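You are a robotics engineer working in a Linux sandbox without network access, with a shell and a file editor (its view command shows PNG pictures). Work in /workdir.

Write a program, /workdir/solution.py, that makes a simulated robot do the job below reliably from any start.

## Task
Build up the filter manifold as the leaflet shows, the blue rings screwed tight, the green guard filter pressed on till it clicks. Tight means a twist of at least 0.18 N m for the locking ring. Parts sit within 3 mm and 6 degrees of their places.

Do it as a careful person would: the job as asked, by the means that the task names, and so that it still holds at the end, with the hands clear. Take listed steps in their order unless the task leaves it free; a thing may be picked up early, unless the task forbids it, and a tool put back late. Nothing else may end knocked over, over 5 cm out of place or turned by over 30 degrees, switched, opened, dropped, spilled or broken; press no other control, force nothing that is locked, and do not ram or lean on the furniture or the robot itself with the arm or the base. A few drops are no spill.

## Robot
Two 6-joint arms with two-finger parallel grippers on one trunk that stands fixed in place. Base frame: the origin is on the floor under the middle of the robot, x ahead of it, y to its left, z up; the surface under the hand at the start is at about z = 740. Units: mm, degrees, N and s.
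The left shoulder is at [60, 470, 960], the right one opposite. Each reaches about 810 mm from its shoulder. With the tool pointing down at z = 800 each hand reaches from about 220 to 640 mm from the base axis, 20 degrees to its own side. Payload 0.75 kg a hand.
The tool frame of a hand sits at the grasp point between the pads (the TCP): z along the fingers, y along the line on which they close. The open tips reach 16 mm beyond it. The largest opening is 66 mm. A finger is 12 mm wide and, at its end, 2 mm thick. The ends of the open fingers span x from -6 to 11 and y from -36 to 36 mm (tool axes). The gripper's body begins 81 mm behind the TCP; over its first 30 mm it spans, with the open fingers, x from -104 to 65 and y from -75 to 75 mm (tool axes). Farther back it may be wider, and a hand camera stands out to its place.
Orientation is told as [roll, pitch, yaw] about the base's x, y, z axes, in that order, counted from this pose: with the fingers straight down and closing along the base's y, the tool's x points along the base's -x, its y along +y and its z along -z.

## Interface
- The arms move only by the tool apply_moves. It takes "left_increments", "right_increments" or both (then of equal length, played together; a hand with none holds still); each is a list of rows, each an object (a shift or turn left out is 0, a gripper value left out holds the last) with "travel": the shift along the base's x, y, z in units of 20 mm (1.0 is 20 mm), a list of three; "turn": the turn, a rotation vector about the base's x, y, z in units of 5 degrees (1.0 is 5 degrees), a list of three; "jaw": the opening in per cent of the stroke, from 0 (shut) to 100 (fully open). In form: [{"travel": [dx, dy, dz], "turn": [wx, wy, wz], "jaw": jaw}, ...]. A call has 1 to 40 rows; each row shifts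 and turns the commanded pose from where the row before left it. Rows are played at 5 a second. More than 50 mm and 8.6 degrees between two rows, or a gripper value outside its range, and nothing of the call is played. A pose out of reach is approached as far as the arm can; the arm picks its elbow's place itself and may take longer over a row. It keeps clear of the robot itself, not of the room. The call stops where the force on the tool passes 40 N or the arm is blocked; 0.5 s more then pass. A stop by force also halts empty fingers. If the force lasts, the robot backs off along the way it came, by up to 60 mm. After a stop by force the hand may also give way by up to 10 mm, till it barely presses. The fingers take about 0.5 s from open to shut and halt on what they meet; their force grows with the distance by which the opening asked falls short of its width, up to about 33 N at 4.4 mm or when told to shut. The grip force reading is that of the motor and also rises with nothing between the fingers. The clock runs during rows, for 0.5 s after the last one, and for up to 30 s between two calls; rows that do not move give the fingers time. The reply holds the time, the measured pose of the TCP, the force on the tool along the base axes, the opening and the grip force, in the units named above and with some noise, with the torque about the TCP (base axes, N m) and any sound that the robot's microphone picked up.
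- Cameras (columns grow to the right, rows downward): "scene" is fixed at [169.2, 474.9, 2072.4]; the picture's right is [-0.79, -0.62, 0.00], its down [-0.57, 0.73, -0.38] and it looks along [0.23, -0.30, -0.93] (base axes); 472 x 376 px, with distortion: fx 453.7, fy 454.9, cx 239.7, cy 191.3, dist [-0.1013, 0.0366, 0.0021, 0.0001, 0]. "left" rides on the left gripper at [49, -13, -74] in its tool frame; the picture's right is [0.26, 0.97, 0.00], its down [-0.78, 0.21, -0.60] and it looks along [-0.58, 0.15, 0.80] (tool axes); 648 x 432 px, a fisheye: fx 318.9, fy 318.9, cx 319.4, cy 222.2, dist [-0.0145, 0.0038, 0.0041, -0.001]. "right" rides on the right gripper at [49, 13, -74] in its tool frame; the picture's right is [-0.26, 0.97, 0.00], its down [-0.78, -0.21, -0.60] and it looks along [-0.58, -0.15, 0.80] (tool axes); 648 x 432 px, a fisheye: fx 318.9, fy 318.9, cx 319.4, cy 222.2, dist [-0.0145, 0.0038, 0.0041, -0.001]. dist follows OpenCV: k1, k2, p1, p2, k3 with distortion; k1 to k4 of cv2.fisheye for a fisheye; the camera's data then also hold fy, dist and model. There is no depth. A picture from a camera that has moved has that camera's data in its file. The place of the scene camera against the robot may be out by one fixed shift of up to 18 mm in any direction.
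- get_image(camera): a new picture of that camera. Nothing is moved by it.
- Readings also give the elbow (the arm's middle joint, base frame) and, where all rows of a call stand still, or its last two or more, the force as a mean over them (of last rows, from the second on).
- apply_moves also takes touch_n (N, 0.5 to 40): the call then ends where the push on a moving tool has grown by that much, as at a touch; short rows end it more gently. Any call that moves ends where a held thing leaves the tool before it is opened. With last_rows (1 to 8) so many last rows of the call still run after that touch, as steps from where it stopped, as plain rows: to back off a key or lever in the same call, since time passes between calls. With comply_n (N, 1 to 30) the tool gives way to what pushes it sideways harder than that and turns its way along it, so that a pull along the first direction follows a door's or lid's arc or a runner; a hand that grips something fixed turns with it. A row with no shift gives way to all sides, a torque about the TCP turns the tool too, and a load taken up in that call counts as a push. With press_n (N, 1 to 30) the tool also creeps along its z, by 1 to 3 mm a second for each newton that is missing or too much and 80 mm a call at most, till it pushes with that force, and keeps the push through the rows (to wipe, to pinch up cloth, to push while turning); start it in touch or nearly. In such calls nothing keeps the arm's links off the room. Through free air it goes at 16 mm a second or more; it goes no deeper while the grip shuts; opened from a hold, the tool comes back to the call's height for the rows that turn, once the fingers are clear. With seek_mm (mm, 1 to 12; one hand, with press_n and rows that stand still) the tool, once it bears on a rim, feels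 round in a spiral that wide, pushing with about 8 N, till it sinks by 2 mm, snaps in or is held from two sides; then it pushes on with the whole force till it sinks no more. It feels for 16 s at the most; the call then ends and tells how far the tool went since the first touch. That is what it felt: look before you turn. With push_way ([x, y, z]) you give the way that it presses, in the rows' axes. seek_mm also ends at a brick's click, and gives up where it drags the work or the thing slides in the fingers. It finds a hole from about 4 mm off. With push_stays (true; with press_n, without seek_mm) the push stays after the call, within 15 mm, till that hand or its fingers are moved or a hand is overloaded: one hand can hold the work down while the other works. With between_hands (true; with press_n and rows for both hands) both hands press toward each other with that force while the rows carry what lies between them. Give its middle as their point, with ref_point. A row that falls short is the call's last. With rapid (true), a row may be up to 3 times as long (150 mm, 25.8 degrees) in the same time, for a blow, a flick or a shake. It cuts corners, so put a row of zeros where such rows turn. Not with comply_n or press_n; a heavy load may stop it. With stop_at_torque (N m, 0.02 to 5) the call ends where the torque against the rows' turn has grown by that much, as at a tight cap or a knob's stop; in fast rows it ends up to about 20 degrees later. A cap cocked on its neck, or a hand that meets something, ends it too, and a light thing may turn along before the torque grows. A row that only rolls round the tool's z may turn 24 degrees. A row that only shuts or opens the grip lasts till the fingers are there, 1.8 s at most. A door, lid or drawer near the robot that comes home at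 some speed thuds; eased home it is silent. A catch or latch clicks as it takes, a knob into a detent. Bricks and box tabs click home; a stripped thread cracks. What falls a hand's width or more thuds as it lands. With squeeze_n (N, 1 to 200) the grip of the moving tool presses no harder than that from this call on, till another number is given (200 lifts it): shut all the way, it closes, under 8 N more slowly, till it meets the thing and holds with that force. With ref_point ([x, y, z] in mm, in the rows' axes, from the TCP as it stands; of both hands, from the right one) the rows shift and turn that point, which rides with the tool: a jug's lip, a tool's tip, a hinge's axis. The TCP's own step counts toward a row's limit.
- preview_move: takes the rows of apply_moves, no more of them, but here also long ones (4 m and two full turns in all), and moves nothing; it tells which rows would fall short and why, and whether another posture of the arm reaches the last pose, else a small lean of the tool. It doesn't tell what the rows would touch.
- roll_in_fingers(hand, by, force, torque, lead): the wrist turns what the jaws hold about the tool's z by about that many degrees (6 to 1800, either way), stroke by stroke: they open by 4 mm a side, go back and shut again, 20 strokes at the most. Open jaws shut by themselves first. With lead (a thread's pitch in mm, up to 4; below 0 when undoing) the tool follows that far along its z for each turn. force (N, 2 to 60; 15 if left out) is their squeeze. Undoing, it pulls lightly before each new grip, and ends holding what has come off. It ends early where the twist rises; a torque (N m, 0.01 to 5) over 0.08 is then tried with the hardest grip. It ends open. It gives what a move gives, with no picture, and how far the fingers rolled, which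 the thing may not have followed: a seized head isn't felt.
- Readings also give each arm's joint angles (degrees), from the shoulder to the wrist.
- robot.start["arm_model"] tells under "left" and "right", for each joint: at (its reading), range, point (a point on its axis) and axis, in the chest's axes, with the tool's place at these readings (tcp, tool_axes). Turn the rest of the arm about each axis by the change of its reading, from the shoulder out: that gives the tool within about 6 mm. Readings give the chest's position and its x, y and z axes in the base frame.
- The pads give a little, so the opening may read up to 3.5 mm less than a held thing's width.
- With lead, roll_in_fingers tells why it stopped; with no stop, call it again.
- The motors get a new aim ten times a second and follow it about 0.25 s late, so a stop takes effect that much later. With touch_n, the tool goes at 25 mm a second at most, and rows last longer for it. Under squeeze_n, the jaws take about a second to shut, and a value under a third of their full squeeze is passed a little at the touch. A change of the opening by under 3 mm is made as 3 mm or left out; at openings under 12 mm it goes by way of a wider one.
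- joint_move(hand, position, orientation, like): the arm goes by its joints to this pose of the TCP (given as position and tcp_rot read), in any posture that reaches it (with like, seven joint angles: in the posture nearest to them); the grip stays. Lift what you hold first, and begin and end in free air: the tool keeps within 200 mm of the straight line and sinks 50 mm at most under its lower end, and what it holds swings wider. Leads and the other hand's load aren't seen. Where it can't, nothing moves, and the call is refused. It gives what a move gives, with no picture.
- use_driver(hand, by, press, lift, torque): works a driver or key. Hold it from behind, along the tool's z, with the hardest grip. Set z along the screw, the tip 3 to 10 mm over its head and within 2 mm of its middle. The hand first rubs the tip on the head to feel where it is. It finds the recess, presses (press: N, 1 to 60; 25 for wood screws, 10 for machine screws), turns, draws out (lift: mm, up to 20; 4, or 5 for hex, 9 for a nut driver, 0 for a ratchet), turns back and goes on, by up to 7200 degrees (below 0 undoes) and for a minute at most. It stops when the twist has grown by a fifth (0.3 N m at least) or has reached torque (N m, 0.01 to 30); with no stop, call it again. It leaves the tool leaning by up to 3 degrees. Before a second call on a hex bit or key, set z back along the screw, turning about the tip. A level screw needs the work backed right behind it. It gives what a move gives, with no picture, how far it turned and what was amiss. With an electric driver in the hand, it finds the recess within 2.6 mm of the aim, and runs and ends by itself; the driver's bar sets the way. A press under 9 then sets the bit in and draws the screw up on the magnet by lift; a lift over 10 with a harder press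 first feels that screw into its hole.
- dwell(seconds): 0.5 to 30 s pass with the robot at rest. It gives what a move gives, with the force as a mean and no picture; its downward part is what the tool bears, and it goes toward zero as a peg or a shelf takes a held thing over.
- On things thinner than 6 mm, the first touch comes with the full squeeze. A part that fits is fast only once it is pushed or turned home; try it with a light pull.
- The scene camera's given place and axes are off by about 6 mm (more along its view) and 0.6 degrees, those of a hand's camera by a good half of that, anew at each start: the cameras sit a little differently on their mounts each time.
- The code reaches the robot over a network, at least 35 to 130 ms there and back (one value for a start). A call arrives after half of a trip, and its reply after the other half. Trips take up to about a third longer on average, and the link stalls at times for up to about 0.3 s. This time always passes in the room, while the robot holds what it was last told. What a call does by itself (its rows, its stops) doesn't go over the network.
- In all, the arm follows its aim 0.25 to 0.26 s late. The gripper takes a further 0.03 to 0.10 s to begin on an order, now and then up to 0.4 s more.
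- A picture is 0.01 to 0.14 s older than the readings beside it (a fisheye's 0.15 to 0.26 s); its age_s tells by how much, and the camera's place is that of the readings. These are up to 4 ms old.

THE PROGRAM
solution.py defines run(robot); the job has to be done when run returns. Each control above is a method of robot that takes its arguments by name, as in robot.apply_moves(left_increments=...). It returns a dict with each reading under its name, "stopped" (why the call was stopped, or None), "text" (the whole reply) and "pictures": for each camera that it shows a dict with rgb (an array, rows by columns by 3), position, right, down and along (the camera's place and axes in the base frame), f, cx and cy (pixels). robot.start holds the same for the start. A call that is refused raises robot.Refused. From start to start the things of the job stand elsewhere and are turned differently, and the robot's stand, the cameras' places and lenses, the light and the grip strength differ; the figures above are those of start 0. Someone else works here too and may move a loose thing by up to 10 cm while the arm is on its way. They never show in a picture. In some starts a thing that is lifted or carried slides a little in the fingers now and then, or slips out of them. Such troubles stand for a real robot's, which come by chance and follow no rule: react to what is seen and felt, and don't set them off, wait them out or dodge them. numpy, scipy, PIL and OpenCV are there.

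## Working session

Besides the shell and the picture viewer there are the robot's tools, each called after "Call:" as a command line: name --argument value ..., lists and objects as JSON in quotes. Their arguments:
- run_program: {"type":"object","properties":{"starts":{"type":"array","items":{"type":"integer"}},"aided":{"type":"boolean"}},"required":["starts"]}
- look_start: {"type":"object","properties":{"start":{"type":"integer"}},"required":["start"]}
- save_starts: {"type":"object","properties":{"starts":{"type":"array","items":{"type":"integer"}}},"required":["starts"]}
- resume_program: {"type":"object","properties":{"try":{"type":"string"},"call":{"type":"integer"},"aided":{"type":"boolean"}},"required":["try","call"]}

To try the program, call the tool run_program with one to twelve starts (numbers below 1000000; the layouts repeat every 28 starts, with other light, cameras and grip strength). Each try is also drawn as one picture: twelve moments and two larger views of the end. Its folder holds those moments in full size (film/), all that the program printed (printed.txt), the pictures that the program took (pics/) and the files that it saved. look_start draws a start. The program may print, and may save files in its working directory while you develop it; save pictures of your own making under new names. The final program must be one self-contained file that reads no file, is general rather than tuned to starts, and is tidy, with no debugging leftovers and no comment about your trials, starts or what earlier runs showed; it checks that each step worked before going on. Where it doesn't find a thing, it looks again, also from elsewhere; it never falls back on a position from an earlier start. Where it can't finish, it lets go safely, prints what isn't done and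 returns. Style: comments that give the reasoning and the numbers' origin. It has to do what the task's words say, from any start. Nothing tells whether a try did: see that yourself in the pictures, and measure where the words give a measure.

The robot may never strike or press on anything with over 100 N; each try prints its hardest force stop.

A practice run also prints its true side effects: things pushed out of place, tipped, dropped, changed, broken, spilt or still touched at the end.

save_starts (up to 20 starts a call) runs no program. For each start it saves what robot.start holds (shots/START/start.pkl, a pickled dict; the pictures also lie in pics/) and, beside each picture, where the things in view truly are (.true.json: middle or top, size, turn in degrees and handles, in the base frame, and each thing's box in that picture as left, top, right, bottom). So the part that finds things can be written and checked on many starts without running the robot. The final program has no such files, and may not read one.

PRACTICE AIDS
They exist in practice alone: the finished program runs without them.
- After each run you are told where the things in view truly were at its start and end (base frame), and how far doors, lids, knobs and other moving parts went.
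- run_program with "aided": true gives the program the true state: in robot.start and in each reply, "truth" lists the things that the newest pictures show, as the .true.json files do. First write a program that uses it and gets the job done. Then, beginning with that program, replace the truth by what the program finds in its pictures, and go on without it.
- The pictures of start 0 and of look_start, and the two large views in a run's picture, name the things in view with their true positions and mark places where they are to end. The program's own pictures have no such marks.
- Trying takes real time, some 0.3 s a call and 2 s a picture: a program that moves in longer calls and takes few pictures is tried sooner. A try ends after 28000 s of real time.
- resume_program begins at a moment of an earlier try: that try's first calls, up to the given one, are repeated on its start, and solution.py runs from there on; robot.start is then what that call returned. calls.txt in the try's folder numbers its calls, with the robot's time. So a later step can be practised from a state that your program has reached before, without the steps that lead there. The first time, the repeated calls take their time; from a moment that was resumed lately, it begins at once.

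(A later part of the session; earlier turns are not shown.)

```bash
cd /workdir; cat dev/src/20_shapes.py dev/src/30_vision.py
```

```text
# ----------------------------------------------------------------------------- shapes

class Shape:
    """A round thing: its half outline as (radius, height) corners, anticlockwise, in mm.

    `faint` lists the corners that make no visible edge."""

    def __init__(self, outline, faint=()):
        self.outline, self.faint = np.array(outline, float), faint
        self.radius, self.top = self.outline.max(0)
        self.middle = (self.outline[:, 1].min() + self.top) / 2
        self.size = np.hypot(self.radius, self.top - self.middle)
        # Signed distances on a 0.25 mm grid: to the thing, and to it with its hollows filled.
        mask = np.zeros((1000, 500), np.uint8)
        cv2.fillPoly(mask, [np.round((self.outline + [0, 80]) * 64).astype(np.int32)], 1, shift=4)
        self.hollow, self.filled = (
            (cv2.distanceTransform(1 - solid, cv2.DIST_L2, 5) - cv2.distanceTransform(solid, cv2.DIST_L2, 5)) / 4
            for solid in (mask, np.maximum.accumulate(mask[:, ::-1], 1)[:, ::-1].copy()))
        self.skin = np.array([(r * np.cos(a), r * np.sin(a), z)
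                              for one, two in zip(self.outline, np.roll(self.outline, -1, 0))
                              for r, z in np.linspace(one, two, int(np.linalg.norm(two - one) / 12) + 1, False)
                              for a in np.linspace(0, 2 * np.pi, int(r * 0.7) + 1, False)])
        # It can rest on each side of its hull: these are the tilts of the axis.
        hull = ConvexHull(np.vstack([self.outline, self.outline * (-1, 1)]) - (0, self.middle))
        self.rests = sorted(np.arccos(-nz) for (nr, nz, _), ends in zip(hull.equations, hull.simplices)
                            if nr > -1e-6 and np.linalg.norm(np.diff(hull.points[ends], axis=0)) > 7)

    def poses(self, tilts, step=22.5 * DEG):
        """(axis, height of the middle) when it touches a level top with its axis so tilted."""
        r, z = self.outline.T
        return [(about(2, heading) @ about(1, tilt) @ UP,
                 (r * np.sin(tilt) - (z - self.middle) * np.cos(tilt)).max())
                for tilt in tilts for heading in (np.arange(0, 6.28, step) if np.sin(tilt) > 0.1 else [0])]

    @staticmethod
    def cell(r, z):
        return np.clip(z * 4 + 320.5, 0, 999).astype(int), np.minimum(r * 4 + 0.5, 499).astype(int)

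    def hides(self, eye, X):
        """Which of the points (in the shape's frame) it hides from the eye."""
        way = unit(eye - X)
        nearest = ((UP * self.middle - X) * way).sum(1, keepdims=True)
        along = np.clip(nearest + np.arange(-self.size, self.size, 1.2), 0.8,
                        np.linalg.norm(eye - X, axis=1, keepdims=True))
        P = X[:, None] + way[:, None] * along[..., None]
        return (self.hollow[self.cell(np.hypot(P[..., 0], P[..., 1]), P[..., 2])] < -0.45).any(1)

    @functools.lru_cache(None)
    def contour(self, slant, distance):
        """Points and directions of the edges seen from an eye in the x-z plane, 4 px apart."""
        eye = UP * self.middle + distance * np.array([np.sin(slant), 0, np.cos(slant)])
        spacing, rows = 4 * distance / 320, []
        for i, (r, z) in enumerate(self.outline):
            if r > 0 and i not in self.faint:
                for a in np.linspace(0, 2 * np.pi, int(np.clip(6.3 * r / spacing, 8, 80)), False):
                    rows.append([r * np.cos(a), r * np.sin(a), z, -np.sin(a), np.cos(a), 0])
            dr, dz = self.outline[(i + 1) % len(self.outline)] - (r, z)
            grazing = dz * r - dr * (z - eye[2])  # where the sight line just touches this wall
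            if dz > 2 and abs(grazing) < dz * eye[0]:
                count = max(1, int(np.hypot(dr, dz) * np.sin(slant) / spacing))
                for t, side in itertools.product((np.arange(count) + 0.5) / count, (-1, 1)):
                    a = side * np.arccos(grazing / (dz * eye[0]))
                    out = np.array([np.cos(a), np.sin(a), 0])
                    rows.append([*((r + t * dr) * out + (z + t * dz) * UP), *(dr * out + dz * UP)])
        rows = np.array(rows)
        rows = rows[~self.hides(eye, rows[:, :3])]
        return rows[:, :3], unit(rows[:, 3:])


SHAPES = {
    "guard": Shape([(0, 0), (8, 0), (8, 20), (21.8, 20), (21.8, 28), (4.2, 32), (4.2, 49), (0, 49)],
                   faint=[2, 5]),
    "bung": Shape([(5, 0), (13.4, 0), (15.6, 17), (21, 17), (21, 28), (5.6, 28), (5, 27)],
                  faint=[0, 2, 6]),
    "head": Shape([(0, 0), (4.5, 0), (4.5, 30), (24.9, 38), (24.9, 66), (19.4, 66), (19.4, 62.5),
                   (0, 62.5)], faint=[2]),
    "frit": Shape([(0, 0), (17.9, 0), (17.9, 6), (0, 6)]),
    "funnel": Shape([(20, 0), (24.3, 0), (24.3, 2.5), (21.3, 2.5), (21.3, 62), (20, 62)],
                    faint=[0, 3, 5]),
    "ring": Shape([(25.5, 0), (29.1, 0), (29.1, 17), (22, 17), (22, 14), (25.5, 14)]),
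    "lid": Shape([(0, 0), (25, 0), (25, 11.2), (6.7, 11.2), (6.7, 25), (0, 25)]),
    # The fixed things are given from the bench up.
    "cup": Shape([(0, 39), (19.2, 39), (19.2, 61.3), (15.8, 61.3), (15.8, 41), (0, 41)], faint=[4]),
    "nipple": Shape([(0, 30), (8, 30), (8, 45.2), (5, 45.2), (5, 57.5), (0, 57.5)], faint=[1]),
}


class Thing:
    """A round thing in the room: `foot` is height 0 of its outline, `axis` points up that outline."""

    def __init__(self, kind, foot, axis=UP):
        self.kind, self.shape = kind, SHAPES[kind]
        self.foot, self.axis = np.array(foot, float), np.array(axis, float)
        self.size = self.shape.size
        self.score = 0.0

    @classmethod
    def around(cls, kind, middle, axis=UP):
        return cls(kind, middle - axis * SHAPES[kind].middle, axis)

    @property
    def middle(self):
        return self.foot + self.axis * self.shape.middle

    @property
    def skin(self):
        """Points all over its surface."""
        return self.foot + self.shape.skin @ frame_of(self.axis).T

    def move(self, shift, turn=np.eye(3)):
        middle, self.axis = self.middle + shift, turn @ self.axis
        self.foot = middle - self.axis * self.shape.middle

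    def gap(self, X):
        d = X - self.foot
        z = d @ self.axis
        return self.shape.filled[self.shape.cell(np.sqrt(np.abs((d * d).sum(-1) - z * z)), z)]

    def hides(self, eye, X):
        frame = frame_of(self.axis)
        return self.shape.hides((eye - self.foot) @ frame, (X - self.foot) @ frame)

    def edges(self, eye):
        way = eye - self.middle
        distance = np.linalg.norm(way)
        x = unit(way - self.axis * (way @ self.axis) + 1e-6)
        frame = np.array([x, np.cross(self.axis, x), self.axis])
        X, T = self.shape.contour(round(angle(way / distance, self.axis) / 0.04) * 0.04,
                                  1.15 ** round(np.log(distance) / np.log(1.15)))
        return self.foot + X @ frame, T @ frame


class Block:
    """A convex solid, the hull of its corners."""

    def __init__(self, corners):
        self.corners = np.array(corners, float)
        self.planes = ConvexHull(self.corners).equations
        alike = np.abs(self.planes[:, None] - self.planes).max(2) < 1e-4
        self.planes = self.planes[np.unique(alike.argmax(0))]
        self.middle = self.corners.mean(0)
        self.size = np.linalg.norm(self.corners - self.middle, axis=1).max()
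        self.skin = self.corners

    def move(self, shift, turn=np.eye(3)):
        self.__init__(self.middle + shift + (self.corners - self.middle) @ turn.T)

    def edges(self, eye):
        on = np.abs(self.corners @ self.planes[:, :3].T + self.planes[:, 3]) < 0.05
        facing, X, T = self.planes[:, :3] @ eye + self.planes[:, 3] > 0, [], []
        for (a, on_a), (b, on_b) in itertools.combinations(zip(self.corners, on), 2):
            if (on_a & on_b).sum() > 1 and (on_a & on_b & facing).any():
                count = int(np.linalg.norm(b - a) / 5) + 1
                X += list(np.linspace(a, b, 2 * count + 1)[1::2])
                T += [unit(b - a)] * count
        return np.reshape(X, (-1, 3)), np.reshape(T, (-1, 3))

    def gap(self, X):
        return (X @ self.planes[:, :3].T + self.planes[:, 3]).max(-1)

    def hides(self, eye, X, margin=-0.4):
        outside = self.planes[:, :3] @ eye + self.planes[:, 3] - margin
        slope = (X - eye) @ self.planes[:, :3].T + 1e-9
        meet = -outside / slope
        enter = np.where(slope < 0, meet, 0).max(-1)
        return enter < np.minimum(np.where(slope > 0, meet, 1).min(-1), 1)


def box(x, y, z):
    return np.array(list(itertools.product(x, y, z)), float)


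# A finger's cross sections in the tool frame as (z, x from, x to, y from, y to), y counted
# outward from the opening. Fitted to its outline in the hand cameras at seven openings.
FINGER = np.array([(16.1, -1.7, 8.1, 0, 2), (-45, -23.7, 20.4, 6, 28.4),
                   (-44, -23, 24, 6, 28), (-52, -27, 30.5, 6.5, 33), (-81, -27, 30.5, 6.5, 36)])


@functools.lru_cache(None)
def finger_blocks(width):
    return [Block(np.vstack([box((x0, x1), (side * (width / 2 + y0), side * (width / 2 + y1)), [z])
                             for z, x0, x1, y0, y1 in sections]))
            for side in (-1, 1) for sections in (FINGER[:2], FINGER[2:])]
# ----------------------------------------------------------------------------- pictures

# Hue (OpenCV's 0 to 180) and least saturation of the coloured things.
COLOURS = {"bung": (-6, 9, 125), "funnel": (12, 24, 95), "guard": (52, 78, 105),
           "ring": (103, 118, 115)}


class View:
    """A picture of a hand camera, with the camera's true place."""

    def __init__(self, arm, picture):
        self.arm, self.width, self.rgb = arm, arm.width, picture["rgb"]
        self.focal = np.array([picture["f"], picture["fy"]], np.float32)
        self.centre = np.array([picture["cx"], picture["cy"]], np.float32)
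        self.bend = np.array(picture["dist"], np.float32)
        axes = nearest_rotation(np.array([picture["right"], picture["down"], picture["along"]]).T)
        R = axes @ arm.lens_axes.T
        self.q = solve_joints(np.array(picture["position"]) - R @ arm.lens - arm.shoulder, R)
        self.slack = np.zeros(6)  # this picture's own small departure from the arm's model
        self.place()

    def place(self):
        eye, axes = self.arm.camera(self.q)
        self.eye, self.axes = eye + self.slack[:3], spin(self.slack[3:]) @ axes
        self.tool = self.arm.tool(self.q)

    def project(self, X):
        Q = (X - self.eye).astype(np.float32) @ self.axes.astype(np.float32)
        r = np.sqrt(Q[..., 0] ** 2 + Q[..., 1] ** 2) + 1e-6
        a = np.arctan2(r, Q[..., 2])
        return Q[..., :2] * (a * self._stretch(np.minimum(a, 1.4)) / r)[..., None] * self.focal + self.centre

    def _stretch(self, a):
        k, s = self.bend, a * a
        return 1 + s * (k[0] + s * (k[1] + s * (k[2] + s * k[3])))

    def rays(self, pixels):
        d = (np.asarray(pixels, float) - self.centre) / self.focal
        a = r = np.linalg.norm(d, axis=-1, keepdims=True) + 1e-9
        for _ in range(3):
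            a = r / self._stretch(a)
        return np.concatenate([d * np.sin(a) / r, np.cos(a)], -1) @ self.axes.T

    def on_level(self, pixels, z):
        way = self.rays(pixels)
        return self.eye + way * (z - self.eye[2]) / np.minimum(way[..., 2:], -1e-3)

    def slopes(self, X):
        """Pixels per mm of a shift along the base's axes, (points, 2, 3)."""
        step = np.eye(3)[:, None] * 0.5
        return np.moveaxis(self.project(X + step) - self.project(X - step), 0, -1).astype(float)

    def shows(self, X):
        """Which points lie in the picture and are not behind a finger."""
        pixels, (p, R) = self.project(X), self.tool
        rows, columns = self.rgb.shape[:2]
        good = ((pixels > 5) & (pixels < (columns - 6, rows - 6))).all(-1)
        good &= np.linalg.norm(pixels - self.centre, axis=-1) < 338  # the fisheye's dark corners
        for block in finger_blocks(round(self.width * 2) / 2):
            good &= ~block.hides((self.eye - p) @ R, (X - p) @ R, margin=0.6)
        return good

    def free(self):
        rows, columns = self.rgb.shape[:2]
        pixels = np.dstack(np.meshgrid(np.arange(1.5, columns, 4), np.arange(1.5, rows, 4)))
        good = self.shows(self.eye + 300 * self.rays(pixels)).astype(np.uint8)
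        return cv2.resize(cv2.erode(good, np.ones((2, 2))), (columns, rows),
                          interpolation=cv2.INTER_NEAREST)

    def smooth(self):
        return cv2.GaussianBlur(self.rgb.astype(np.float32), (0, 0), 0.7)

    def grain(self):
        """Per pixel: the edge's direction (as doubled angle) times how clear it is, and `free`."""
        image = cv2.GaussianBlur(self.smooth, (0, 0), 0.7)
        gx, gy = cv2.Sobel(image, -1, 1, 0) / 8, cv2.Sobel(image, -1, 0, 1) / 8
        xx, xy, yy = (gx * gx).sum(2), (gx * gy).sum(2), (gy * gy).sum(2)
        noise = max(5.0, 5 * np.median((xx + yy)[self.free > 0]))
        weight = self.free / (xx + yy + noise)
        return np.dstack([(xx - yy) * weight, 2 * xy * weight, self.free]).astype(np.float32)

    def blobs(self, kind):
        """Patches of the kind's colour: (pixel, place, size against the thing's, wholly seen)."""
        low, high, least = COLOURS[kind]
        hue, saturation, value = cv2.split(cv2.cvtColor(self.smooth.astype(np.uint8), cv2.COLOR_RGB2HSV))
        mask = ((hue.astype(int) - low) % 180 <= high - low) & (saturation >= least) & (value > 45)
        mask = cv2.morphologyEx(mask.astype(np.uint8), cv2.MORPH_CLOSE, np.ones((3, 3))) & self.free
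        inner, shape, found = cv2.erode(self.free, np.ones((5, 5))), SHAPES[kind], []
        for line in cv2.findContours(mask, cv2.RETR_EXTERNAL, cv2.CHAIN_APPROX_NONE)[0]:
            hull = cv2.moments(cv2.convexHull(line))
            if hull["m00"] > 60:
                pixel = np.array([hull["m10"], hull["m01"]]) / hull["m00"]
                place = self.on_level(pixel, TABLE + shape.middle)
                size = np.sqrt(hull["m00"] / np.pi) / self.focal[0] * np.linalg.norm(place - self.eye)
                if on_bench(place):
                    found.append((pixel, place, size / shape.radius,
                                  inner[line[:, 0, 1], line[:, 0, 0]].all()))
        return found

    def match(self, thing, others, reach):
        """Look for the thing's edges within `reach` px across where they should be.

        Gives the edge points, how their pixels move across the edge per mm, the offsets found
        and how far each is to be trusted."""
        X, T = thing.edges(self.eye)
        seen = self.shows(X)
        way = unit(thing.middle - self.eye)
        for other in others:
            d = other.middle - self.eye
            if (other is not thing and seen.any()
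                    and np.linalg.norm(np.cross(d, way)) < other.size + thing.size):
                seen[seen] = ~other.hides(self.eye, X[seen])
        if seen.sum() < 8:
            return None
        X, T = X[seen], T[seen]
        slopes = self.slopes(X)
        along = unit(np.einsum("nij,nj->ni", slopes, T))
        across = along[:, ::-1] * (-1, 1)
        steps = np.arange(-reach - 1, reach + 1.01, 0.5)
        line = self.project(X)[:, None] + across[:, None] * steps[:, None]
        # Three lines side by side: an edge that runs another way fades in their mean.
        colours = sum(cv2.remap(self.smooth, (line + along[:, None] * s).astype(np.float32), None,
                                cv2.INTER_CUBIC) for s in (-1.5, 0, 1.5)) / 3
        rise = np.linalg.norm(colours[:, 2:] - colours[:, :-2], axis=2)
        before, at, after, steps = rise[:, :-2], rise[:, 1:-1], rise[:, 2:], steps[2:-2]
        merit = np.sqrt(at) * np.exp(-0.5 * (steps / (0.8 * reach)) ** 2) * (at >= before) * (at >= after)
        best = np.arange(len(X)), merit.argmax(1)
        offset = steps[best[1]] + np.clip(0.25 * (after - before)[best]
                                          / ((2 * at - before - after)[best] + 1e-3), -0.3, 0.3)
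        trust = np.clip((at[best] - 2.5) / 6, 0, 1) * (merit[best] > 0)
        return X, np.einsum("ni,nij->nj", across, slopes), offset, trust


def on_bench(place):
    """Within the arms' reach in front of the robot."""
    return 180 < place[0] < 860 and abs(place[1]) < 660


def views_of(places, views, count):
    """For each place the nearest views that show it, those that show all round it first."""
    probes = np.array(places)[:, None] + [(0, 0, 0), (22, 0, 0), (-22, 0, 0), (0, 22, 0), (0, -22, 0)]
    far = np.array([np.linalg.norm(probes[:, 0] - view.eye, axis=1)
                    / (view.shows(probes).mean(1) + 0.01) ** 2 for view in views]).T
    return [[views[i] for i in row.argsort()[:count] if row[i] < 750] for row in far]


def slide(thing, views, offsets):
    """How well the pictures' edges agree with the thing at each of these offsets (0 to 1)."""
    total, count = 0, 25  # so that a few points can't score high by chance
    for view in views:
        X, T = thing.edges(view.eye)
        X, T = X[::len(X) // 60 + 1], T[::len(X) // 60 + 1]
        along = unit(view.project(X + T) - view.project(X))
        wanted = np.zeros((len(X), 3, 2), np.float32)
        wanted[:, :2, 0] = np.c_[along[:, 1] ** 2 - along[:, 0] ** 2, -2 * along[:, 0] * along[:, 1]]
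        wanted[:, 2, 1] = 1
        grain = cv2.remap(view.grain, view.project(X + offsets[:, None]), None, cv2.INTER_LINEAR)
        agreeing, shown = (grain.reshape(len(offsets), -1) @ wanted.reshape(-1, 2)).T
        total, count = total + agreeing, count + shown
    return total / count


def level_grid(half, step):
    line = np.arange(-half, half + 0.01, step)
    return box(line, line, [0])


def fit(thing, views, others=(), spread=(10, 10, 10), tilt=0.2, reaches=(5, 3, 2, 2), frame=np.eye(3)):
    """Move the thing till its edges lie on those in the pictures; gives the share that do.

    `spread` (mm along the frame's axes) and `tilt` (rad about them) say how sure its present
    pose is."""
    weights = 1 / np.r_[spread, np.broadcast_to(tilt, 3)] ** 2
    both = np.kron(np.eye(2), frame)
    prior, moved = both @ np.diag(weights) @ both.T, np.zeros(6)
    agreeing = count = 0
    for reach in reaches:
        H, g, agreeing, count = prior.copy(), -prior @ moved, 0, 8
        for view in views:
            matched = view.match(thing, others, reach)
            if matched is not None:
                X, slope, offset, trust = matched
                A = np.c_[slope, np.cross(X - thing.middle, slope)]
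                # The errors of neighbouring points are alike, so a view counts as 30 at most.
                w = trust / (1 + (offset / (0.45 * reach)) ** 2) ** 2 * min(1, 30 / len(X)) / 0.4 ** 2
                H += A.T @ (A * w[:, None])
                g += A.T @ (w * offset)
                agreeing += (trust * np.exp(-0.5 * (offset / 0.8) ** 2)).sum()
                count += len(X)
        step = np.linalg.solve(H, g)
        thing.move(step[:3], spin(step[3:]))
        moved += step
    thing.score = agreeing / count
    return thing.score
```

```bash
cd /workdir; cat dev/src/40_calib.py dev/src/45_find.py
```

```text
# ----------------------------------------------------------------------------- calibration

def place_camera(arm, views):
    """Find where the camera truly sits, from the open fingers' outline in its pictures."""
    grey = np.median([view.smooth.max(2) for view in views], 0)  # the room fades, the fingers stay
    rows, columns = grey.shape
    dark = grey < (np.percentile(grey[rows // 2:], 25) + np.median(grey[:rows // 4, 150:-150])) / 2
    solid = np.zeros(grey.shape, np.uint8)
    cv2.drawContours(solid, cv2.findContours(np.vstack([dark, np.ones((1, columns))]).astype(np.uint8),
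                                             cv2.RETR_TREE, cv2.CHAIN_APPROX_NONE)[0], -1, 1, 1)
    solid |= dark
    light = cv2.connectedComponents(1 - solid)[1]
    outside = (light == light[rows // 6, columns // 2]).astype(np.uint8)
    gap = (cv2.distanceTransform(outside, cv2.DIST_L2, 5) - 0.5) * outside - (
        cv2.distanceTransform(1 - outside, cv2.DIST_L2, 5) - 0.5) * (1 - outside)
    (z0, a0, b0, in0, out0), (z1, a1, b1, in1, out1) = FINGER[:2]
    tip, half = np.array([a0, in0, z0]), views[0].width / 2
    edge = np.vstack([np.linspace(tip, (a1, in1, z1), 40)[2:29], np.linspace(tip, (b0, in0, z0), 9)[2:7],
                      np.linspace((b0, out0, z0), (b1, out1, z1), 40)[1:22]]) + (0, half, 0)
    edge, view, error = np.vstack([edge, edge * (1, -1, 1)]), views[0], arm.error.copy()
    lens = slice(LENS_SHIFT.start, LENS_TURN.stop)

    def misfit(mount):
        error[lens] = mount * ERROR_SPREAD[lens]
        view.eye, view.axes = arm.camera(view.q, error)
        p, R = view.tool
        return np.r_[map_coordinates(gap, view.project(p + edge @ R.T).T[::-1], order=1, mode="nearest"),
                     0.7 * mount]

    mount = np.zeros(6)
    for scale in (20, 4, 1):
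        mount = least_squares(misfit, mount, lambda m: np.stack(
            [(misfit(m + d) - misfit(m - d)) / 0.1 for d in np.eye(6) * 0.05], 1),
            loss="cauchy", f_scale=scale).x
    arm.error[lens] = mount * ERROR_SPREAD[lens]
    arm.expected = arm.error.copy()
    for view in views:
        view.place()


def adjust(views, sightings, scale, level=0.3):
    """One step of fitting the arms' errors and the things' places to the sightings.

    A sighting is (view, owner, points, px per mm, offsets, trust), the points being those of a
    thing or on another view's sight lines; offsets well beyond `scale` px count little. The things
    stand on the bench within `level` mm, which ties the frame to the bench."""
    arms = list(dict.fromkeys(view.arm for view in views))
    things = list(dict.fromkeys(s[1] for s in sightings if isinstance(s[1], Thing)))
    count = len(ERROR_SPREAD)
    sizes = [count] * len(arms) + [6] * len(views) + [3] * len(things)
    index = dict(zip(arms + views + things, np.split(np.arange(sum(sizes)), np.cumsum(sizes))))
    H, g = np.zeros((sum(sizes),) * 2), np.zeros(sum(sizes))

    def expect(owner, departure, spread):
        H[index[owner], index[owner]] += 1 / spread ** 2
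        g[index[owner]] -= departure / spread ** 2

    sway = {}
    for arm in arms:
        spread = ERROR_SPREAD.copy()
        spread[LENS_SHIFT] = 0.4  # known from the fingers
        expect(arm, arm.error - arm.expected, spread)
        mine = [view for view in views if view.arm is arm]
        q = np.array([view.q for view in mine])
        eye, axes = arm.camera(q)
        changed = [arm.camera(q, arm.error + d) for d in np.eye(count) * 1e-4]
        sway.update(zip(mine, np.stack([np.c_[e - eye, spin_between(axes, a)] for e, a in changed], -1) / 1e-4))
    for view in views:
        expect(view, view.slack, np.r_[[0.25] * 3, [0.06 * DEG] * 3])
    for thing in things:
        off = thing.foot[2] - TABLE
        expect(thing, off * UP, np.array([100, 100, level + off ** 2 / (10 * level)]))
    for view, owner, X, slope, offset, trust in sightings:
        A = np.zeros((len(X), len(g)))
        for mover, sign in ((view, -1), (owner, 1)):
            if isinstance(mover, View):
                A[:, index[mover]] = sign * np.c_[slope, np.cross(X - mover.eye, slope)]
                A[:, index[mover.arm]] += A[:, index[mover]] @ sway[mover]
            else:
                A[:, index[mover]] = slope
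        w = trust / (1 + (offset / scale) ** 2) ** 2 * min(1, 20 / len(X)) / max(0.4, scale / 3) ** 2
        H += A.T @ (A * w[:, None])
        g += A.T @ (w * offset)
    step = np.linalg.solve(H, g)
    for arm in arms:
        arm.error += step[index[arm]]
    for view in views:
        view.slack += step[index[view]]
        view.place()
    for thing in things:
        thing.foot += step[index[thing]]


def group(items, places, radius):
    """Gather the items whose places lie together; the fullest groups come first."""
    places, left, groups = np.array(places), np.arange(len(items)), []
    while len(left):
        near = np.linalg.norm(places[left, None] - places[left], axis=2) < radius
        best = near[near.sum(1).argmax()]
        groups.append([items[i] for i in left[best]])
        left = left[~best]
    return groups


def common_spots(views):
    """Pixels of the same spots (print, screws, corners) in two views, for all pairs of views."""
    sift, found, pairs = cv2.SIFT_create(700, contrastThreshold=0.025), [], []
    for view in views:
        points, marks = sift.detectAndCompute(cv2.cvtColor(view.rgb, cv2.COLOR_RGB2GRAY),
                                              cv2.erode(view.free, np.ones((7, 7))))
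        if len(points) > 10:
            # This detector reports its points a quarter of a pixel too far right and down.
            found.append((view, np.array([point.pt for point in points]) - 0.25, unit(np.sqrt(marks))))
    for (first, pixels1, marks1), (second, pixels2, marks2) in itertools.combinations(found, 2):
        unlike = 1 - marks1 @ marks2.T
        best, (least, runner_up) = unlike.argmin(1), np.partition(unlike, 1, axis=1)[:, :2].T
        good = (least < 0.65 * runner_up) & (unlike.argmin(0)[best] == np.arange(len(best)))
        if good.sum() >= 4:
            pairs.append((first, second, pixels1[good], pixels2[best[good]]))
    return pairs


def crossings(pairs):
    """Where the sight lines of common spots pass each other, as sightings."""
    sightings = []
    for first, second, pixels1, pixels2 in pairs:
        a, b, base = first.rays(pixels1), second.rays(pixels2), second.eye - first.eye
        normal = np.cross(a, b)
        square = (normal ** 2).sum(1) + 1e-9
        far1, far2 = (np.cross(base, b) * normal).sum(1) / square, (np.cross(base, a) * normal).sum(1) / square
        good = (np.minimum(far1, far2) > 80) & (np.maximum(far1, far2) < 700) & (square > 0.15 ** 2)
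        if good.any():
            slope = (unit(normal) * first.focal[0] / np.hypot(far1, far2)[:, None])[good]
            sightings.append((first, second, (first.eye + a * far1[:, None])[good], slope, -slope @ base,
                              np.ones(good.sum())))
    return sightings


def calibrate_roughly(arms, views, pairs):
    """Bring the views into line by the coloured parts, which are told apart without calibration."""
    blobs = [(view, kind, pixel) for view in views for kind in COLOURS
             for pixel, place, size, whole in view.blobs(kind)
             if whole and 0.75 < size < 1.6 and np.linalg.norm(place - view.eye) < 520]
    # Each arm first agrees with itself, its errors being alike from view to view; then both.
    rounds = [([arm], radius) for arm in arms for radius in (30, 22, 14)]
    for chosen, radius in rounds + [(arms, radius) for radius in (42, 25, 12, 8, 6)]:
        marks = []
        for kind in COLOURS:
            items = [(view, pixel, view.on_level(pixel, TABLE + SHAPES[kind].middle))
                     for view, name, pixel in blobs if name == kind and view.arm in chosen]
            for members in group(items, [item[2] for item in items], radius):
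                thing = Thing(kind, np.mean([item[2] for item in members], 0) - UP * SHAPES[kind].middle)
                marks += [(view, thing, pixel) for view, pixel, _ in members if len(members) > 1]
        for scale in (radius, radius / 2, radius / 3):
            adjust([view for view in views if view.arm in chosen],
                   [(view, thing, np.array([thing.middle] * 2), view.slopes(thing.middle[None])[0],
                     pixel - view.project(thing.middle), np.ones(2)) for view, thing, pixel in marks]
                   + crossings([pair for pair in pairs if pair[0].arm in chosen and pair[1].arm in chosen]),
                   scale, level=2.0)


def calibrate_finely(views, pairs, marks, others):
    """Fit the arms' errors to the edges of things that stand upright on the bench."""
    for reach in (4, 3, 2, 2):
        sightings = []
        for view, thing in itertools.product(views, marks):
            matched = np.linalg.norm(thing.middle - view.eye) < 520 and view.match(thing, others, reach)
            if matched:
                sightings.append((view, thing, *matched))
        adjust(views, sightings + crossings(pairs), 0.45 * reach)
# ----------------------------------------------------------------------------- finding things

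CELL = 45.0
SURE = 0.55  # true things show 0.6 to 0.9 of their edges, chance likenesses 0.5 at most

# The work place as measured in pictures, in mm from the bench under the middle cup: x runs
# away from the robot, y along the manifold away from the nipple.
CUPS, NIPPLE = (-100, 0, 100), -160
BENCH_X, BENCH_Y = (-190, 500), (-600, 600)
FRIT_STAND, POST = -125, 14.0
LEAFLET = 422.0, 307.0


def fixtures(origin, frame):
    """The manifold's body, frit stand and rack, which are screwed down as one set, and the walls."""
    solids = [[(13 * np.cos(a), y, 28 + 13 * np.sin(a)) for a in (np.arange(8) + 0.5) * 45 * DEG
               for y in (-170, 150)],
              box((FRIT_STAND - 18, FRIT_STAND + 18), (-104, 104), (0, 4)),
              box((112, 148), (15, 225), (0, 36)), box((107, 153), (1, 239), (0, 5.7))]
    for y in (-140, 140):
        solids += [box((-50, 50), (y - 12, y + 12), (0, 5)), box((-20, 20), (y - 5, y + 5), (0, 48))]
    for y in (-70, 0, 70):
        solids += [box((FRIT_STAND - 6, FRIT_STAND + 6), (y - 6, y + 6), (0, POST - 0.5))]
    walls = [box((-900, 600), (BENCH_Y[1], 700), (0, 900)), box((380, 600), (-900, 700), (0, 90)),
             box((BENCH_X[1], 600), (-900, 700), (0, 900))]  # the low one stands for the stores there
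    return [[Block(origin + np.array(corners) @ frame.T) for corners in part] for part in (solids, walls)]


def candidates(kind, poses, places, views, keep):
    """The best matches of the kind in these poses (axis, height) round the places."""
    grid, found, best = level_grid(CELL / 2, 3), [], []
    for place, seen_by in zip(places, views_of(places, views, 4) if len(places) else ()):
        for axis, height in poses if seen_by else ():
            thing = Thing.around(kind, np.r_[place[:2], TABLE + height], axis)
            scores = slide(thing, seen_by, grid)
            thing.move(grid[scores.argmax()])
            found.append((scores.max(), thing))
    for _, thing in sorted(found, key=lambda entry: -entry[0]):
        if len(best) < keep and not any(np.linalg.norm(thing.middle - other.middle) < 8
                                        and thing.axis @ other.axis > 0.85 for other in best):
            best.append(thing)
    return best


def busy_cells(cells, views, known):
    """Those squares of the bench that show edges which no known thing accounts for."""
    grid, edges = level_grid(CELL / 2 + 10, 3), {}
    for view in views:
        edges[view] = (np.linalg.norm(view.grain[..., :2], axis=2) > 0.6).astype(np.uint8)
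        for thing in known:
            X = thing.edges(view.eye)[0]
            X = X[unit(X - view.eye) @ view.axes[:, 2] > 0.3]
            if len(X):
                hull = cv2.convexHull(view.project(X).round().astype(np.int32))
                cv2.polylines(cv2.fillConvexPoly(edges[view], hull, 0), [hull], True, 0, 5)
    return [cell for cell, seen_by in zip(cells, views_of(cells, views, 4)) if seen_by and np.median(
        [cv2.remap(edges[view], view.project(cell + grid)[None], None, cv2.INTER_NEAREST).mean()
         for view in seen_by]) > 0.025]


def blob_places(kind, views):
    places = [place for view in views for _, place, size, _ in view.blobs(kind) if 0.4 < size < 2.0]
    return [np.mean(members, 0) for members in group(places, places, 18)]


def clash(a, b):
    """Whether two things would take up the same room."""
    return min(a.gap(b.skin).min(), b.gap(a.skin).min()) < -3.5


def refit(thing, views, others, **options):
    return fit(thing, views_of([thing.middle], views, 6)[0], others, **options)


def find_manifold(views, cells):
    """The cups and the nipple, from any two cups that stand the right way apart."""
    cups = [cup for cup in candidates("cup", [(UP, SHAPES["cup"].middle)], cells, views, 6)
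            if refit(cup, views, (), spread=(10, 10, 2), tilt=0.001) > 0.45]
    best, found = 1.0, None
    for (a, b), (ya, yb) in itertools.product(itertools.permutations(cups, 2),
                                              itertools.combinations(CUPS, 2)):
        way = (b.foot - a.foot) * (1, 1, 0) / (yb - ya)
        if abs(np.linalg.norm(way) - 1) < 0.04:
            origin = np.r_[a.foot[:2], TABLE] - way * ya
            seats = [Thing("cup", origin + way * y) for y in CUPS] + [Thing("nipple", origin + way * NIPPLE)]
            score = sum(slide(seat, views_of([seat.middle], views, 6)[0], level_grid(2, 1)).max()
                        for seat in seats)
            if score > best:
                best, found = score, seats
    return found


def find_leaflet(views, pairs):
    """The leaning card behind the work: the plane of its print, then its edges, then its prop."""
    spots = np.vstack([X[np.abs(offset) < 1] for _, _, X, _, offset, _ in crossings(pairs)])
    spots = spots[(spots[:, 2] > TABLE + 15) & (spots[:, 2] < TABLE + 300) & (np.abs(spots[:, 1]) < 550)]
    normals = np.array([about(2, yaw) @ about(1, -tilt) @ UP for yaw in np.arange(-40, 41, 2) * DEG
                        for tilt in np.arange(50, 81, 2) * DEG])
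    counts = np.array([np.bincount(np.clip(-(spots @ normal) / 6 + 200, 0, 500).astype(int), minlength=501)
                       for normal in normals])
    best, layer = np.unravel_index(counts.argmax(), counts.shape)
    normal, depth = normals[best], (199.5 - layer) * 6
    for _ in range(3):
        on = spots[np.abs(spots @ normal - depth) < 4]
        fitted = np.linalg.svd(on - on.mean(0), full_matrices=False)[2][2]
        normal = fitted * np.sign(fitted @ normal)
        depth = on.mean(0) @ normal
    down, along, _ = frame_of(normal).T
    foot = on.mean(0) + down * (TABLE - on[:, 2].mean()) / down[2]
    face = foot + box((-LEAFLET[1], 0), (-LEAFLET[0] / 2, LEAFLET[0] / 2), (-2, 0)) @ frame_of(normal).T
    shifts = np.arange(-120, 121, 2.0)[:, None] * along
    face += shifts[slide(Block(face), views, shifts).argmax()]
    return Block(np.vstack([face, face * (1, 1, 0) + UP * TABLE]))
```

```bash
cd /workdir; cat dev/src/50_plan.py dev/src/60_bench.py dev/src/70_hand.py
```

```text
# ----------------------------------------------------------------------------- planning

PINCH = np.array([3.0, 0, 11])  # the middle between the pads, 5 mm behind the tips (tool frame)
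SLANTS = np.arange(-172.5, 181, 7.5) * DEG
TURNS = np.arange(0, 360, 15) * DEG
HOVER = 65.0  # from this far back the hand camera shows a part whole, clear of the fingers

# Where each part is taken: the height of the pinch on its outline, its width there, the
# squeeze (N), and the most that the fingers may slant against its axis when it is fitted.
Grip = collections.namedtuple("Grip", "height width squeeze slant")
GRIPS = {"guard": Grip(24.5, 43.6, 200, 38 * DEG), "bung": Grip(24, 42, 200, 38 * DEG),
         "head": Grip(52, 49.8, 200, 46 * DEG), "frit": Grip(6.5, 35.8, 200, 38 * DEG),
         "funnel": Grip(45, 42.6, 200, 46 * DEG), "ring": Grip(10, 58.2, 200, 46 * DEG),
         "lid": Grip(19, 13.4, 200, 46 * DEG)}

# The gripper's body as seen by the other hand (tool frame): rails, the two cameras, the wrist.
BODY = [((-32, 32), (-75, 75), (-115, -81)), ((-107, -30), (-26, 26), (-140, -85)),
        ((30, 68), (-32, 32), (-110, -70)), ((-38, 38), (-42, 42), (-230, -115))]
ROBOT = [box((-230, 182), (-600, 600), (760, 835)), box((-40, 135), (395, 545), (835, 990)),
         box((-40, 135), (-545, -395), (835, 990))]


def opening(kind):
    return min(66.0, GRIPS[kind].width + 18)


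@functools.lru_cache(None)
def hand_points(width):
    """Points on the hand, and the extra room (mm) that each asks for: more far from the tips."""
    points = []
    for z in (16.1, 10, 3, -5, -14, -24, -34, -44, -52, -66):
        x0, x1, y0, y1 = (np.interp(-z, -FINGER[[0, 1, 3, 4], 0], FINGER[[0, 1, 3, 4], k]) for k in range(1, 5))
        across = np.linspace(x0, x1, int((x1 - x0) / 11) + 2)
        points += [box(across, side * (width / 2 + np.array([y0, y1])), [z]) for side in (-1, 1)]
    for solid in BODY:
        grid = box(*(np.linspace(low, high, int((high - low) / 24) + 2) for low, high in solid))
        points.append(grid[np.isclose(grid[..., None], solid).any((1, 2))])
    points = np.vstack(points)
    return points, np.interp(-points[:, 2], (0, 70), (0, 7))


def room(X, spare, obstacles, most=30.0):
    """The least gap between each set of points (..., n, 3) and the bench or the obstacles."""
    flat = X.reshape(-1, 3)
    gaps, low, high = flat[:, 2] - TABLE + 4, flat.min(0), flat.max(0)  # the bench is well known
    for obstacle in obstacles:
        skin = obstacle.skin
        near_low, near_high = skin.min(0) - most - 8, skin.max(0) + most + 8
        if (near_low < high).all() and (near_high > low).all():
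            near = np.flatnonzero(flat[:, 2] < near_high[2])
            for k in (0, 1):
                near = near[(flat[near, k] > near_low[k]) & (flat[near, k] < near_high[k])]
            gaps[near] = np.minimum(gaps[near], obstacle.gap(flat[near]))
    return np.minimum((gaps.reshape(X.shape[:-1]) - spare).min(-1), most)


def hand_room(p, R, width, obstacles, load=None):
    """The gap round the hand in these poses, with the points of a load (tool frame)."""
    points, spare = hand_points(round(width))
    if load is not None:
        points, spare = np.vstack([points, load]), np.r_[spare, np.zeros(len(load))]
    return room(p[..., None, :] + points @ np.swapaxes(R, -1, -2), spare, obstacles)


def strain(q):
    """How awkward a posture is: near the joints' ends, or far from those of the calibration."""
    margin = np.minimum(q - LOWEST, HIGHEST - q) / DEG
    return ((np.maximum(0, 1 - margin / 14) ** 2).sum(-1) * 2
            + (q[..., 3] / (70 * DEG)) ** 2 + (q[..., 5] / (120 * DEG)) ** 2)


def pose_costs(arm, p, R, width, obstacles, rise=45.0):
    """What it costs to work in these tool poses; infinite where the hand can't get in and out.

    The open hand comes and goes along its fingers, the laden one from `rise` mm above."""
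    back = R[..., 2]
    ways = np.stack([p, p - HOVER * back, p + UP * rise, p - 0.4 * HOVER * back, p + UP * rise / 2])
    costs = strain(arm.joints(ways[:3], np.stack([R] * 3))).max(0)
    good = np.isfinite(costs) & (back[..., 2] < -np.cos(63 * DEG))
    costs[~good] = np.inf
    if good.any():
        gap = hand_room(ways[:, good], R[good], width, obstacles, None).min(0)
        costs[good] += np.where(gap > 0.5, 24 / (gap + 1) ** 1.3, np.inf) + 4 * (1 + back[good][:, 2]) ** 2
    return costs


def grasp_poses(thing, slant=SLANTS[:, None], turn=TURNS):
    """Tool poses that pinch the thing across its axis, slanted against it and turned about it."""
    R = frame_of(thing.axis) @ about(2, turn) @ about(1, -slant) @ DOWN
    return thing.foot + thing.axis * GRIPS[thing.kind].height - R @ PINCH, R


def grasp_costs(arm, thing, obstacles, rise=45.0):
    """Costs by slant and turn."""
    return pose_costs(arm, *grasp_poses(thing), opening(thing.kind), obstacles, rise)


def route(arm, goal, width, obstacles, load=None):
    """Joint waypoints to the goal: straight if that is clear, else with the shoulder raised between."""
    best, most = None, -np.inf
    ends = np.array([arm.q, goal])
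    at_ends = hand_room(*arm.tool(ends), width, obstacles, load)
    for first, second in sorted(itertools.product((0, 7, 14, 24, 36), repeat=2), key=sum):
        way = np.array([ends[0], *(ends - np.outer((first, second), np.eye(6)[1]) * DEG), ends[1]])
        q = np.vstack([np.linspace(a, b, int(np.abs(b - a).max() / (2.5 * DEG)) + 2)
                       for a, b in zip(way, way[1:])])
        p, R = arm.tool(q)
        # The arm cuts corners and trails by up to 20 mm; near the ends there may be less room.
        wanted = np.minimum(22, (at_ends - 1 + 0.15 * np.linalg.norm(p[:, None] - p[[0, -1]], axis=2)).min(1))
        margin = (hand_room(p, R, width, obstacles, load) - wanted).min()
        if margin > most:
            best, most = [b for a, b in zip(way, way[1:]) if np.abs(b - a).max() > 1e-6], margin
        if margin >= 0:
            break
    if most < -12:
        raise Trouble("no clear way for the %s arm" % arm.side)
    return best or [goal]


def vantage(arm, point, distance, obstacles, shunned=(), load=None):
    """(cost, joints) of the best pose to see the point from, unlike the shunned eyes."""
    R = about(2, TURNS) @ about(1, -np.arange(-15, 50, 10)[:, None] * DEG) @ DOWN
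    way = R @ unit(np.array([0, 0, 80.0]) - arm.lens)  # just below the fingertips in the picture
    eye = point - way * distance
    p = eye - R @ arm.lens
    q = arm.joints(p, R)
    costs = np.nan_to_num(strain(q) + 0.4 * np.abs(q - arm.q).sum(-1), nan=np.inf)
    for other in shunned:
        costs += 6 * np.maximum(0, 1 - angle(way, unit(point - other)) / (40 * DEG))
    good = np.isfinite(costs)
    if good.any():
        sight = point - way[good][:, None] * np.arange(45, distance, 8)[:, None]
        costs[good] += (np.where(hand_room(p[good], R[good], 66, obstacles, load) > 18, 0, np.inf)
                        + 0.3 * np.maximum(0, 18 - room(sight, 0, obstacles)))
    best = np.unravel_index(costs.argmin(), costs.shape)
    return costs[best], q[best]
# ----------------------------------------------------------------------------- the bench

STEPS = ("guard", "bung", "head", "frit", "funnel", "ring", "lid")  # the leaflet's order
COUNTS = {kind: 1 if kind == "guard" else 3 for kind in STEPS}

# Poses of the left hand (the right one mirrors them) for the first look round: x, y, z, and
# heading, tilt and roll in degrees. They cover the arm's side, high enough for an arm that is
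# not yet calibrated, and differ enough to tell the errors of its joints apart.
SURVEY = [(280, 430, 980, 0, -8, 0), (440, 440, 980, 0, 0, 0), (590, 410, 980, -10, 12, 0),
          (560, 140, 970, -20, 22, 0), (430, 130, 970, -25, 0, 0), (280, 130, 980, -15, -8, 0),
          (430, 290, 940, -95, 15, 0), (470, 130, 920, -42, 42, 0), (470, 150, 950, -40, 22, -70),
          (400, 260, 940, 45, 15, 0)]
REST = (250, 500, 1040, 0, 0, 0)  # out of the other arm's way and sight


def posture(arm, x, y, z, heading, tilt, roll):
    R = about(2, arm.sign * heading * DEG) @ about(1, -tilt * DEG) @ DOWN @ about(2, arm.sign * roll * DEG)
    return arm.joints(np.array([x, arm.sign * y, z], float), R)


class Bench:
    """What is known of the work place, and the looking that keeps it up to date."""

    def __init__(self, robot):
        self.robot = robot
        self.arms = [Arm(robot, "left"), Arm(robot, "right")]
        self.solids, self.walls = [], [Block(corners) for corners in ROBOT]
        self.stacks, self.loose = [], []  # each stack: its cup or nipple, then what sits on it
        self.origin, self.frame = None, None
        self.working = None  # the arm that is away from its rest

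    def things(self, *but):
        """Everything on the bench that can hide something."""
        return [thing for thing in self.solids + self.loose + sum(self.stacks, []) if thing not in but]

    def obstacles(self, *but):
        return self.things(*but) + self.walls

    def missing(self):
        known = collections.Counter(thing.kind for thing in self.loose + sum(self.stacks, []))
        return {kind: count - known[kind] for kind, count in COUNTS.items() if known[kind] < count}

    def cells(self):
        grid = box(np.arange(BENCH_X[0] + 30, 370, CELL), np.arange(BENCH_Y[0] + 30, BENCH_Y[1], CELL), [20])
        return self.origin + grid @ self.frame.T

    def look(self, arm):
        return View(arm, self.robot.get_image(camera=arm.side)["pictures"][arm.side])

    def travel(self, arm, goal, jaw=None):
        """Take the arm to these joints round everything known, the other arm resting meanwhile."""
        if self.working not in (arm, None):
            self.rest()
        self.working = arm
        load = None if arm.load is None else arm.load.skin
        way = route(arm, goal, max(arm.width, jaw or 0), self.obstacles(), load)
        if arm.follow([(q, 40) for q in way], jaw):
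            raise Trouble("the %s arm was stopped: %s" % (arm.side, arm.reply["stopped"]))

    def rest(self):
        if self.working is not None:
            self.travel(self.working, posture(self.working, *REST), jaw=66)
            self.working = None

    def view_from(self, point, distance, shunned=(), arms=None):
        """A picture of the point by the arm that gets it best, from another side than those shunned."""
        offers = [(*vantage(arm, point, distance, self.obstacles(), [view.eye for view in shunned]), arm)
                  for arm in arms or self.arms]
        cost, q, arm = min(offers, key=lambda offer: offer[0] + 2 * (offer[2] is not self.working))
        if not np.isfinite(cost):
            raise Trouble("no pose shows that place")
        self.travel(arm, q, jaw=66)
        return self.look(arm)

    def survey(self):
        """Look round with both hands; calibrate the arms; find the fixtures and the parts."""
        views, (left, right) = [], self.arms
        right.follow([(posture(right, *REST), 45)])
        for arm in self.arms:
            for pose in SURVEY:
                arm.follow([(posture(arm, *pose), 45)])
                views.append(self.look(arm))
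            place_camera(arm, views[-len(SURVEY):])
            if arm is left:
                arm.follow([(posture(arm, *REST), 45)])
        self.working = right
        self.understand(views)
        for arm, y in ((right, -130), (right, -20), (left, 20), (left, 130)):
            views.append(self.view_from(self.origin + self.frame @ (0, y, 60), 190, views[20:][-1:], [arm]))
        self.calibrate(views, common_spots(views))
        self.search(views, self.cells())
        return views

    def understand(self, views):
        pairs = common_spots(views)
        calibrate_roughly(self.arms, views, pairs)
        seats = find_manifold(views, box(np.arange(300, 650, CELL), np.arange(-270, 400, CELL), [TABLE + 50]))
        if seats is None:
            raise Trouble("the manifold was not found")
        self.stacks = [[seat] for seat in seats]
        for seat in seats:
            refit(seat, views, seats, spread=(3, 3, 1), tilt=0.001)
        self.lay_out(views, pairs)
        self.search(views, self.cells(), thorough=False)
        self.calibrate(views, pairs)

    def lay_out(self, views, pairs):
        cups = np.array([stack[0].foot for stack in self.stacks[:3]])
        along = unit((cups[2] - cups[0]) * (1, 1, 0))
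        self.origin, self.frame = np.r_[cups.mean(0)[:2], TABLE], np.array([np.cross(along, UP), along, UP]).T
        solids, walls = fixtures(self.origin, self.frame)
        self.solids = solids + [find_leaflet(views, pairs)]
        self.walls = walls + [Block(corners) for corners in ROBOT]

    def calibrate(self, views, pairs):
        marks = [stack[0] for stack in self.stacks] + [
            thing for thing in self.loose
            if thing.kind != "head" and thing.axis[2] > 0.999 and abs(thing.foot[2] - TABLE) < 2]
        for mark in marks:
            mark.axis = UP
        calibrate_finely(views, pairs, marks, self.things())
        self.lay_out(views, pairs)
        for thing in self.loose:
            if thing not in marks:
                refit(thing, views, self.things(), spread=(3, 3, 3), tilt=0.1)

    def search(self, views, cells, thorough=True):
        """Look in these pictures and squares for the parts whose place isn't known.

        The likely poses are tried first: standing, then any rest, then leaning on something."""
        for stage in range(3 if thorough else 1):
            for coloured in (True, False):
                kinds = [kind for kind in self.missing() if (kind in COLOURS) == coloured]
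                busy = busy_cells(cells, views, self.things()) if kinds and not coloured else []
                found = []
                for kind in kinds:
                    shape = SHAPES[kind]
                    poses = shape.poses([[0], shape.rests[1:], np.radians([25, 120, 150])][stage])
                    places = busy if not coloured else [
                        place for place in blob_places(kind, views)
                        if np.linalg.norm(cells - place, axis=1).min() < CELL
                        and all(thing.gap(place) > 5 for thing in self.loose if thing.kind == kind)]
                    found += candidates(kind, poses, places, views, 8)
                    if kind == "frit" and stage == 0:
                        posts = self.origin + box([FRIT_STAND], np.arange(-90, 91, CELL), [POST]) @ self.frame.T
                        found += candidates(kind, [(UP, POST + shape.middle)], posts, views, 4)
                self.accept(found, views, tilt=0.1 if stage else 0.02)

    def accept(self, found, views, tilt):
        for thing in found:
            refit(thing, views, self.things(), spread=(10, 10, 3), tilt=tilt)
        for thing in sorted(found, key=lambda thing: -thing.score):
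            if (thing.score > SURE and thing.kind in self.missing()
                    and not any(clash(thing, other) for other in self.things())):
                self.loose.append(thing)
# ----------------------------------------------------------------------------- handling

def carried(arm):
    """The part in the fingers, in the room's frame."""
    p, R = arm.tool()
    return Thing(arm.load.kind, p + R @ arm.load.foot, R @ arm.load.axis)


def hold(arm, thing):
    p, R = arm.tool()
    arm.load = Thing(thing.kind, (thing.foot - p) @ R, thing.axis @ R)


def glide(arm, p, R, step=6.0, jaw=None, **options):
    """Go straight to this tool pose, `step` mm a row."""
    p0, R0 = arm.tool()
    shares = np.linspace(0, 1, int(np.linalg.norm(p - p0) / 30) + 2)[1:, None]
    way = arm.joints(p0 + shares * (p - p0), spin(shares * spin_between(R0, R)) @ R0, slack=6 * DEG)
    if not np.isfinite(way).all():
        raise Trouble("out of the %s arm's reach" % arm.side)
    return arm.follow([(q, step) for q in way], jaw, **options)


def settle(arm, point, goal, across=0.6, height=1.0, tries=7):
    """Creep till a point that rides with the tool (tool frame) is at the goal.

    The wrist's joints stick least and have the shortest levers, so they do the small
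    corrections. A joint that stayed stuck gets a larger lead the next time."""
    extra = np.zeros(6)
    for _ in range(tries):
        p, R = arm.tool()
        off = goal - p - R @ point
        print('   settle', off.round(1))
        if np.linalg.norm(off[:2]) < across and abs(off[2]) < height:
            return True
        p1, R1 = arm.tool(arm.q + np.eye(6) * 1e-4)
        slopes = (p1 + R1 @ point - p - R @ point).T / 1e-4
        scale = np.array([across, across, height])
        best = None
        for used in ([3, 4], [1, 3, 4], [0, 1, 3, 4], [1, 2, 3, 4], [0, 1, 2, 3, 4]):
            turns = spin_between(R, R1).T[:, used] / 1e-4
            A = np.vstack([slopes[:, used] / scale[:, None] * 2, turns / (0.7 * DEG)])
            b = np.r_[off / scale * 2, 0, 0, 0]
            change = np.zeros(6)
            change[used] = np.linalg.lstsq(A, b, rcond=None)[0]
            cost = ((A @ change[used] - b) ** 2).sum() + np.array([3, 1.5, 5, 0, 0])[used].sum()
            if best is None or cost < best[0]:
                best = cost, change
        change, before = best[1] * (np.abs(best[1]) > 0.03 * DEG), arm.q
        arm.follow([(before + change, 3)], lead=np.sign(change) * (SLIDING + extra), hold=1)
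        stuck = (change != 0) & ((arm.q - before) * np.sign(change) < 0.3 * np.abs(change))
        print('      want', (change / DEG).round(2), 'got', ((arm.q - before) / DEG).round(2))
        extra = np.where(stuck, extra + 0.4 * (STICKING - SLIDING), 0)
    return False


def grip(arm, jaw, squeeze=200):
    arm.call([{"jaw": float(np.clip(jaw / 0.66, 0, 100))}], squeeze_n=squeeze)
```

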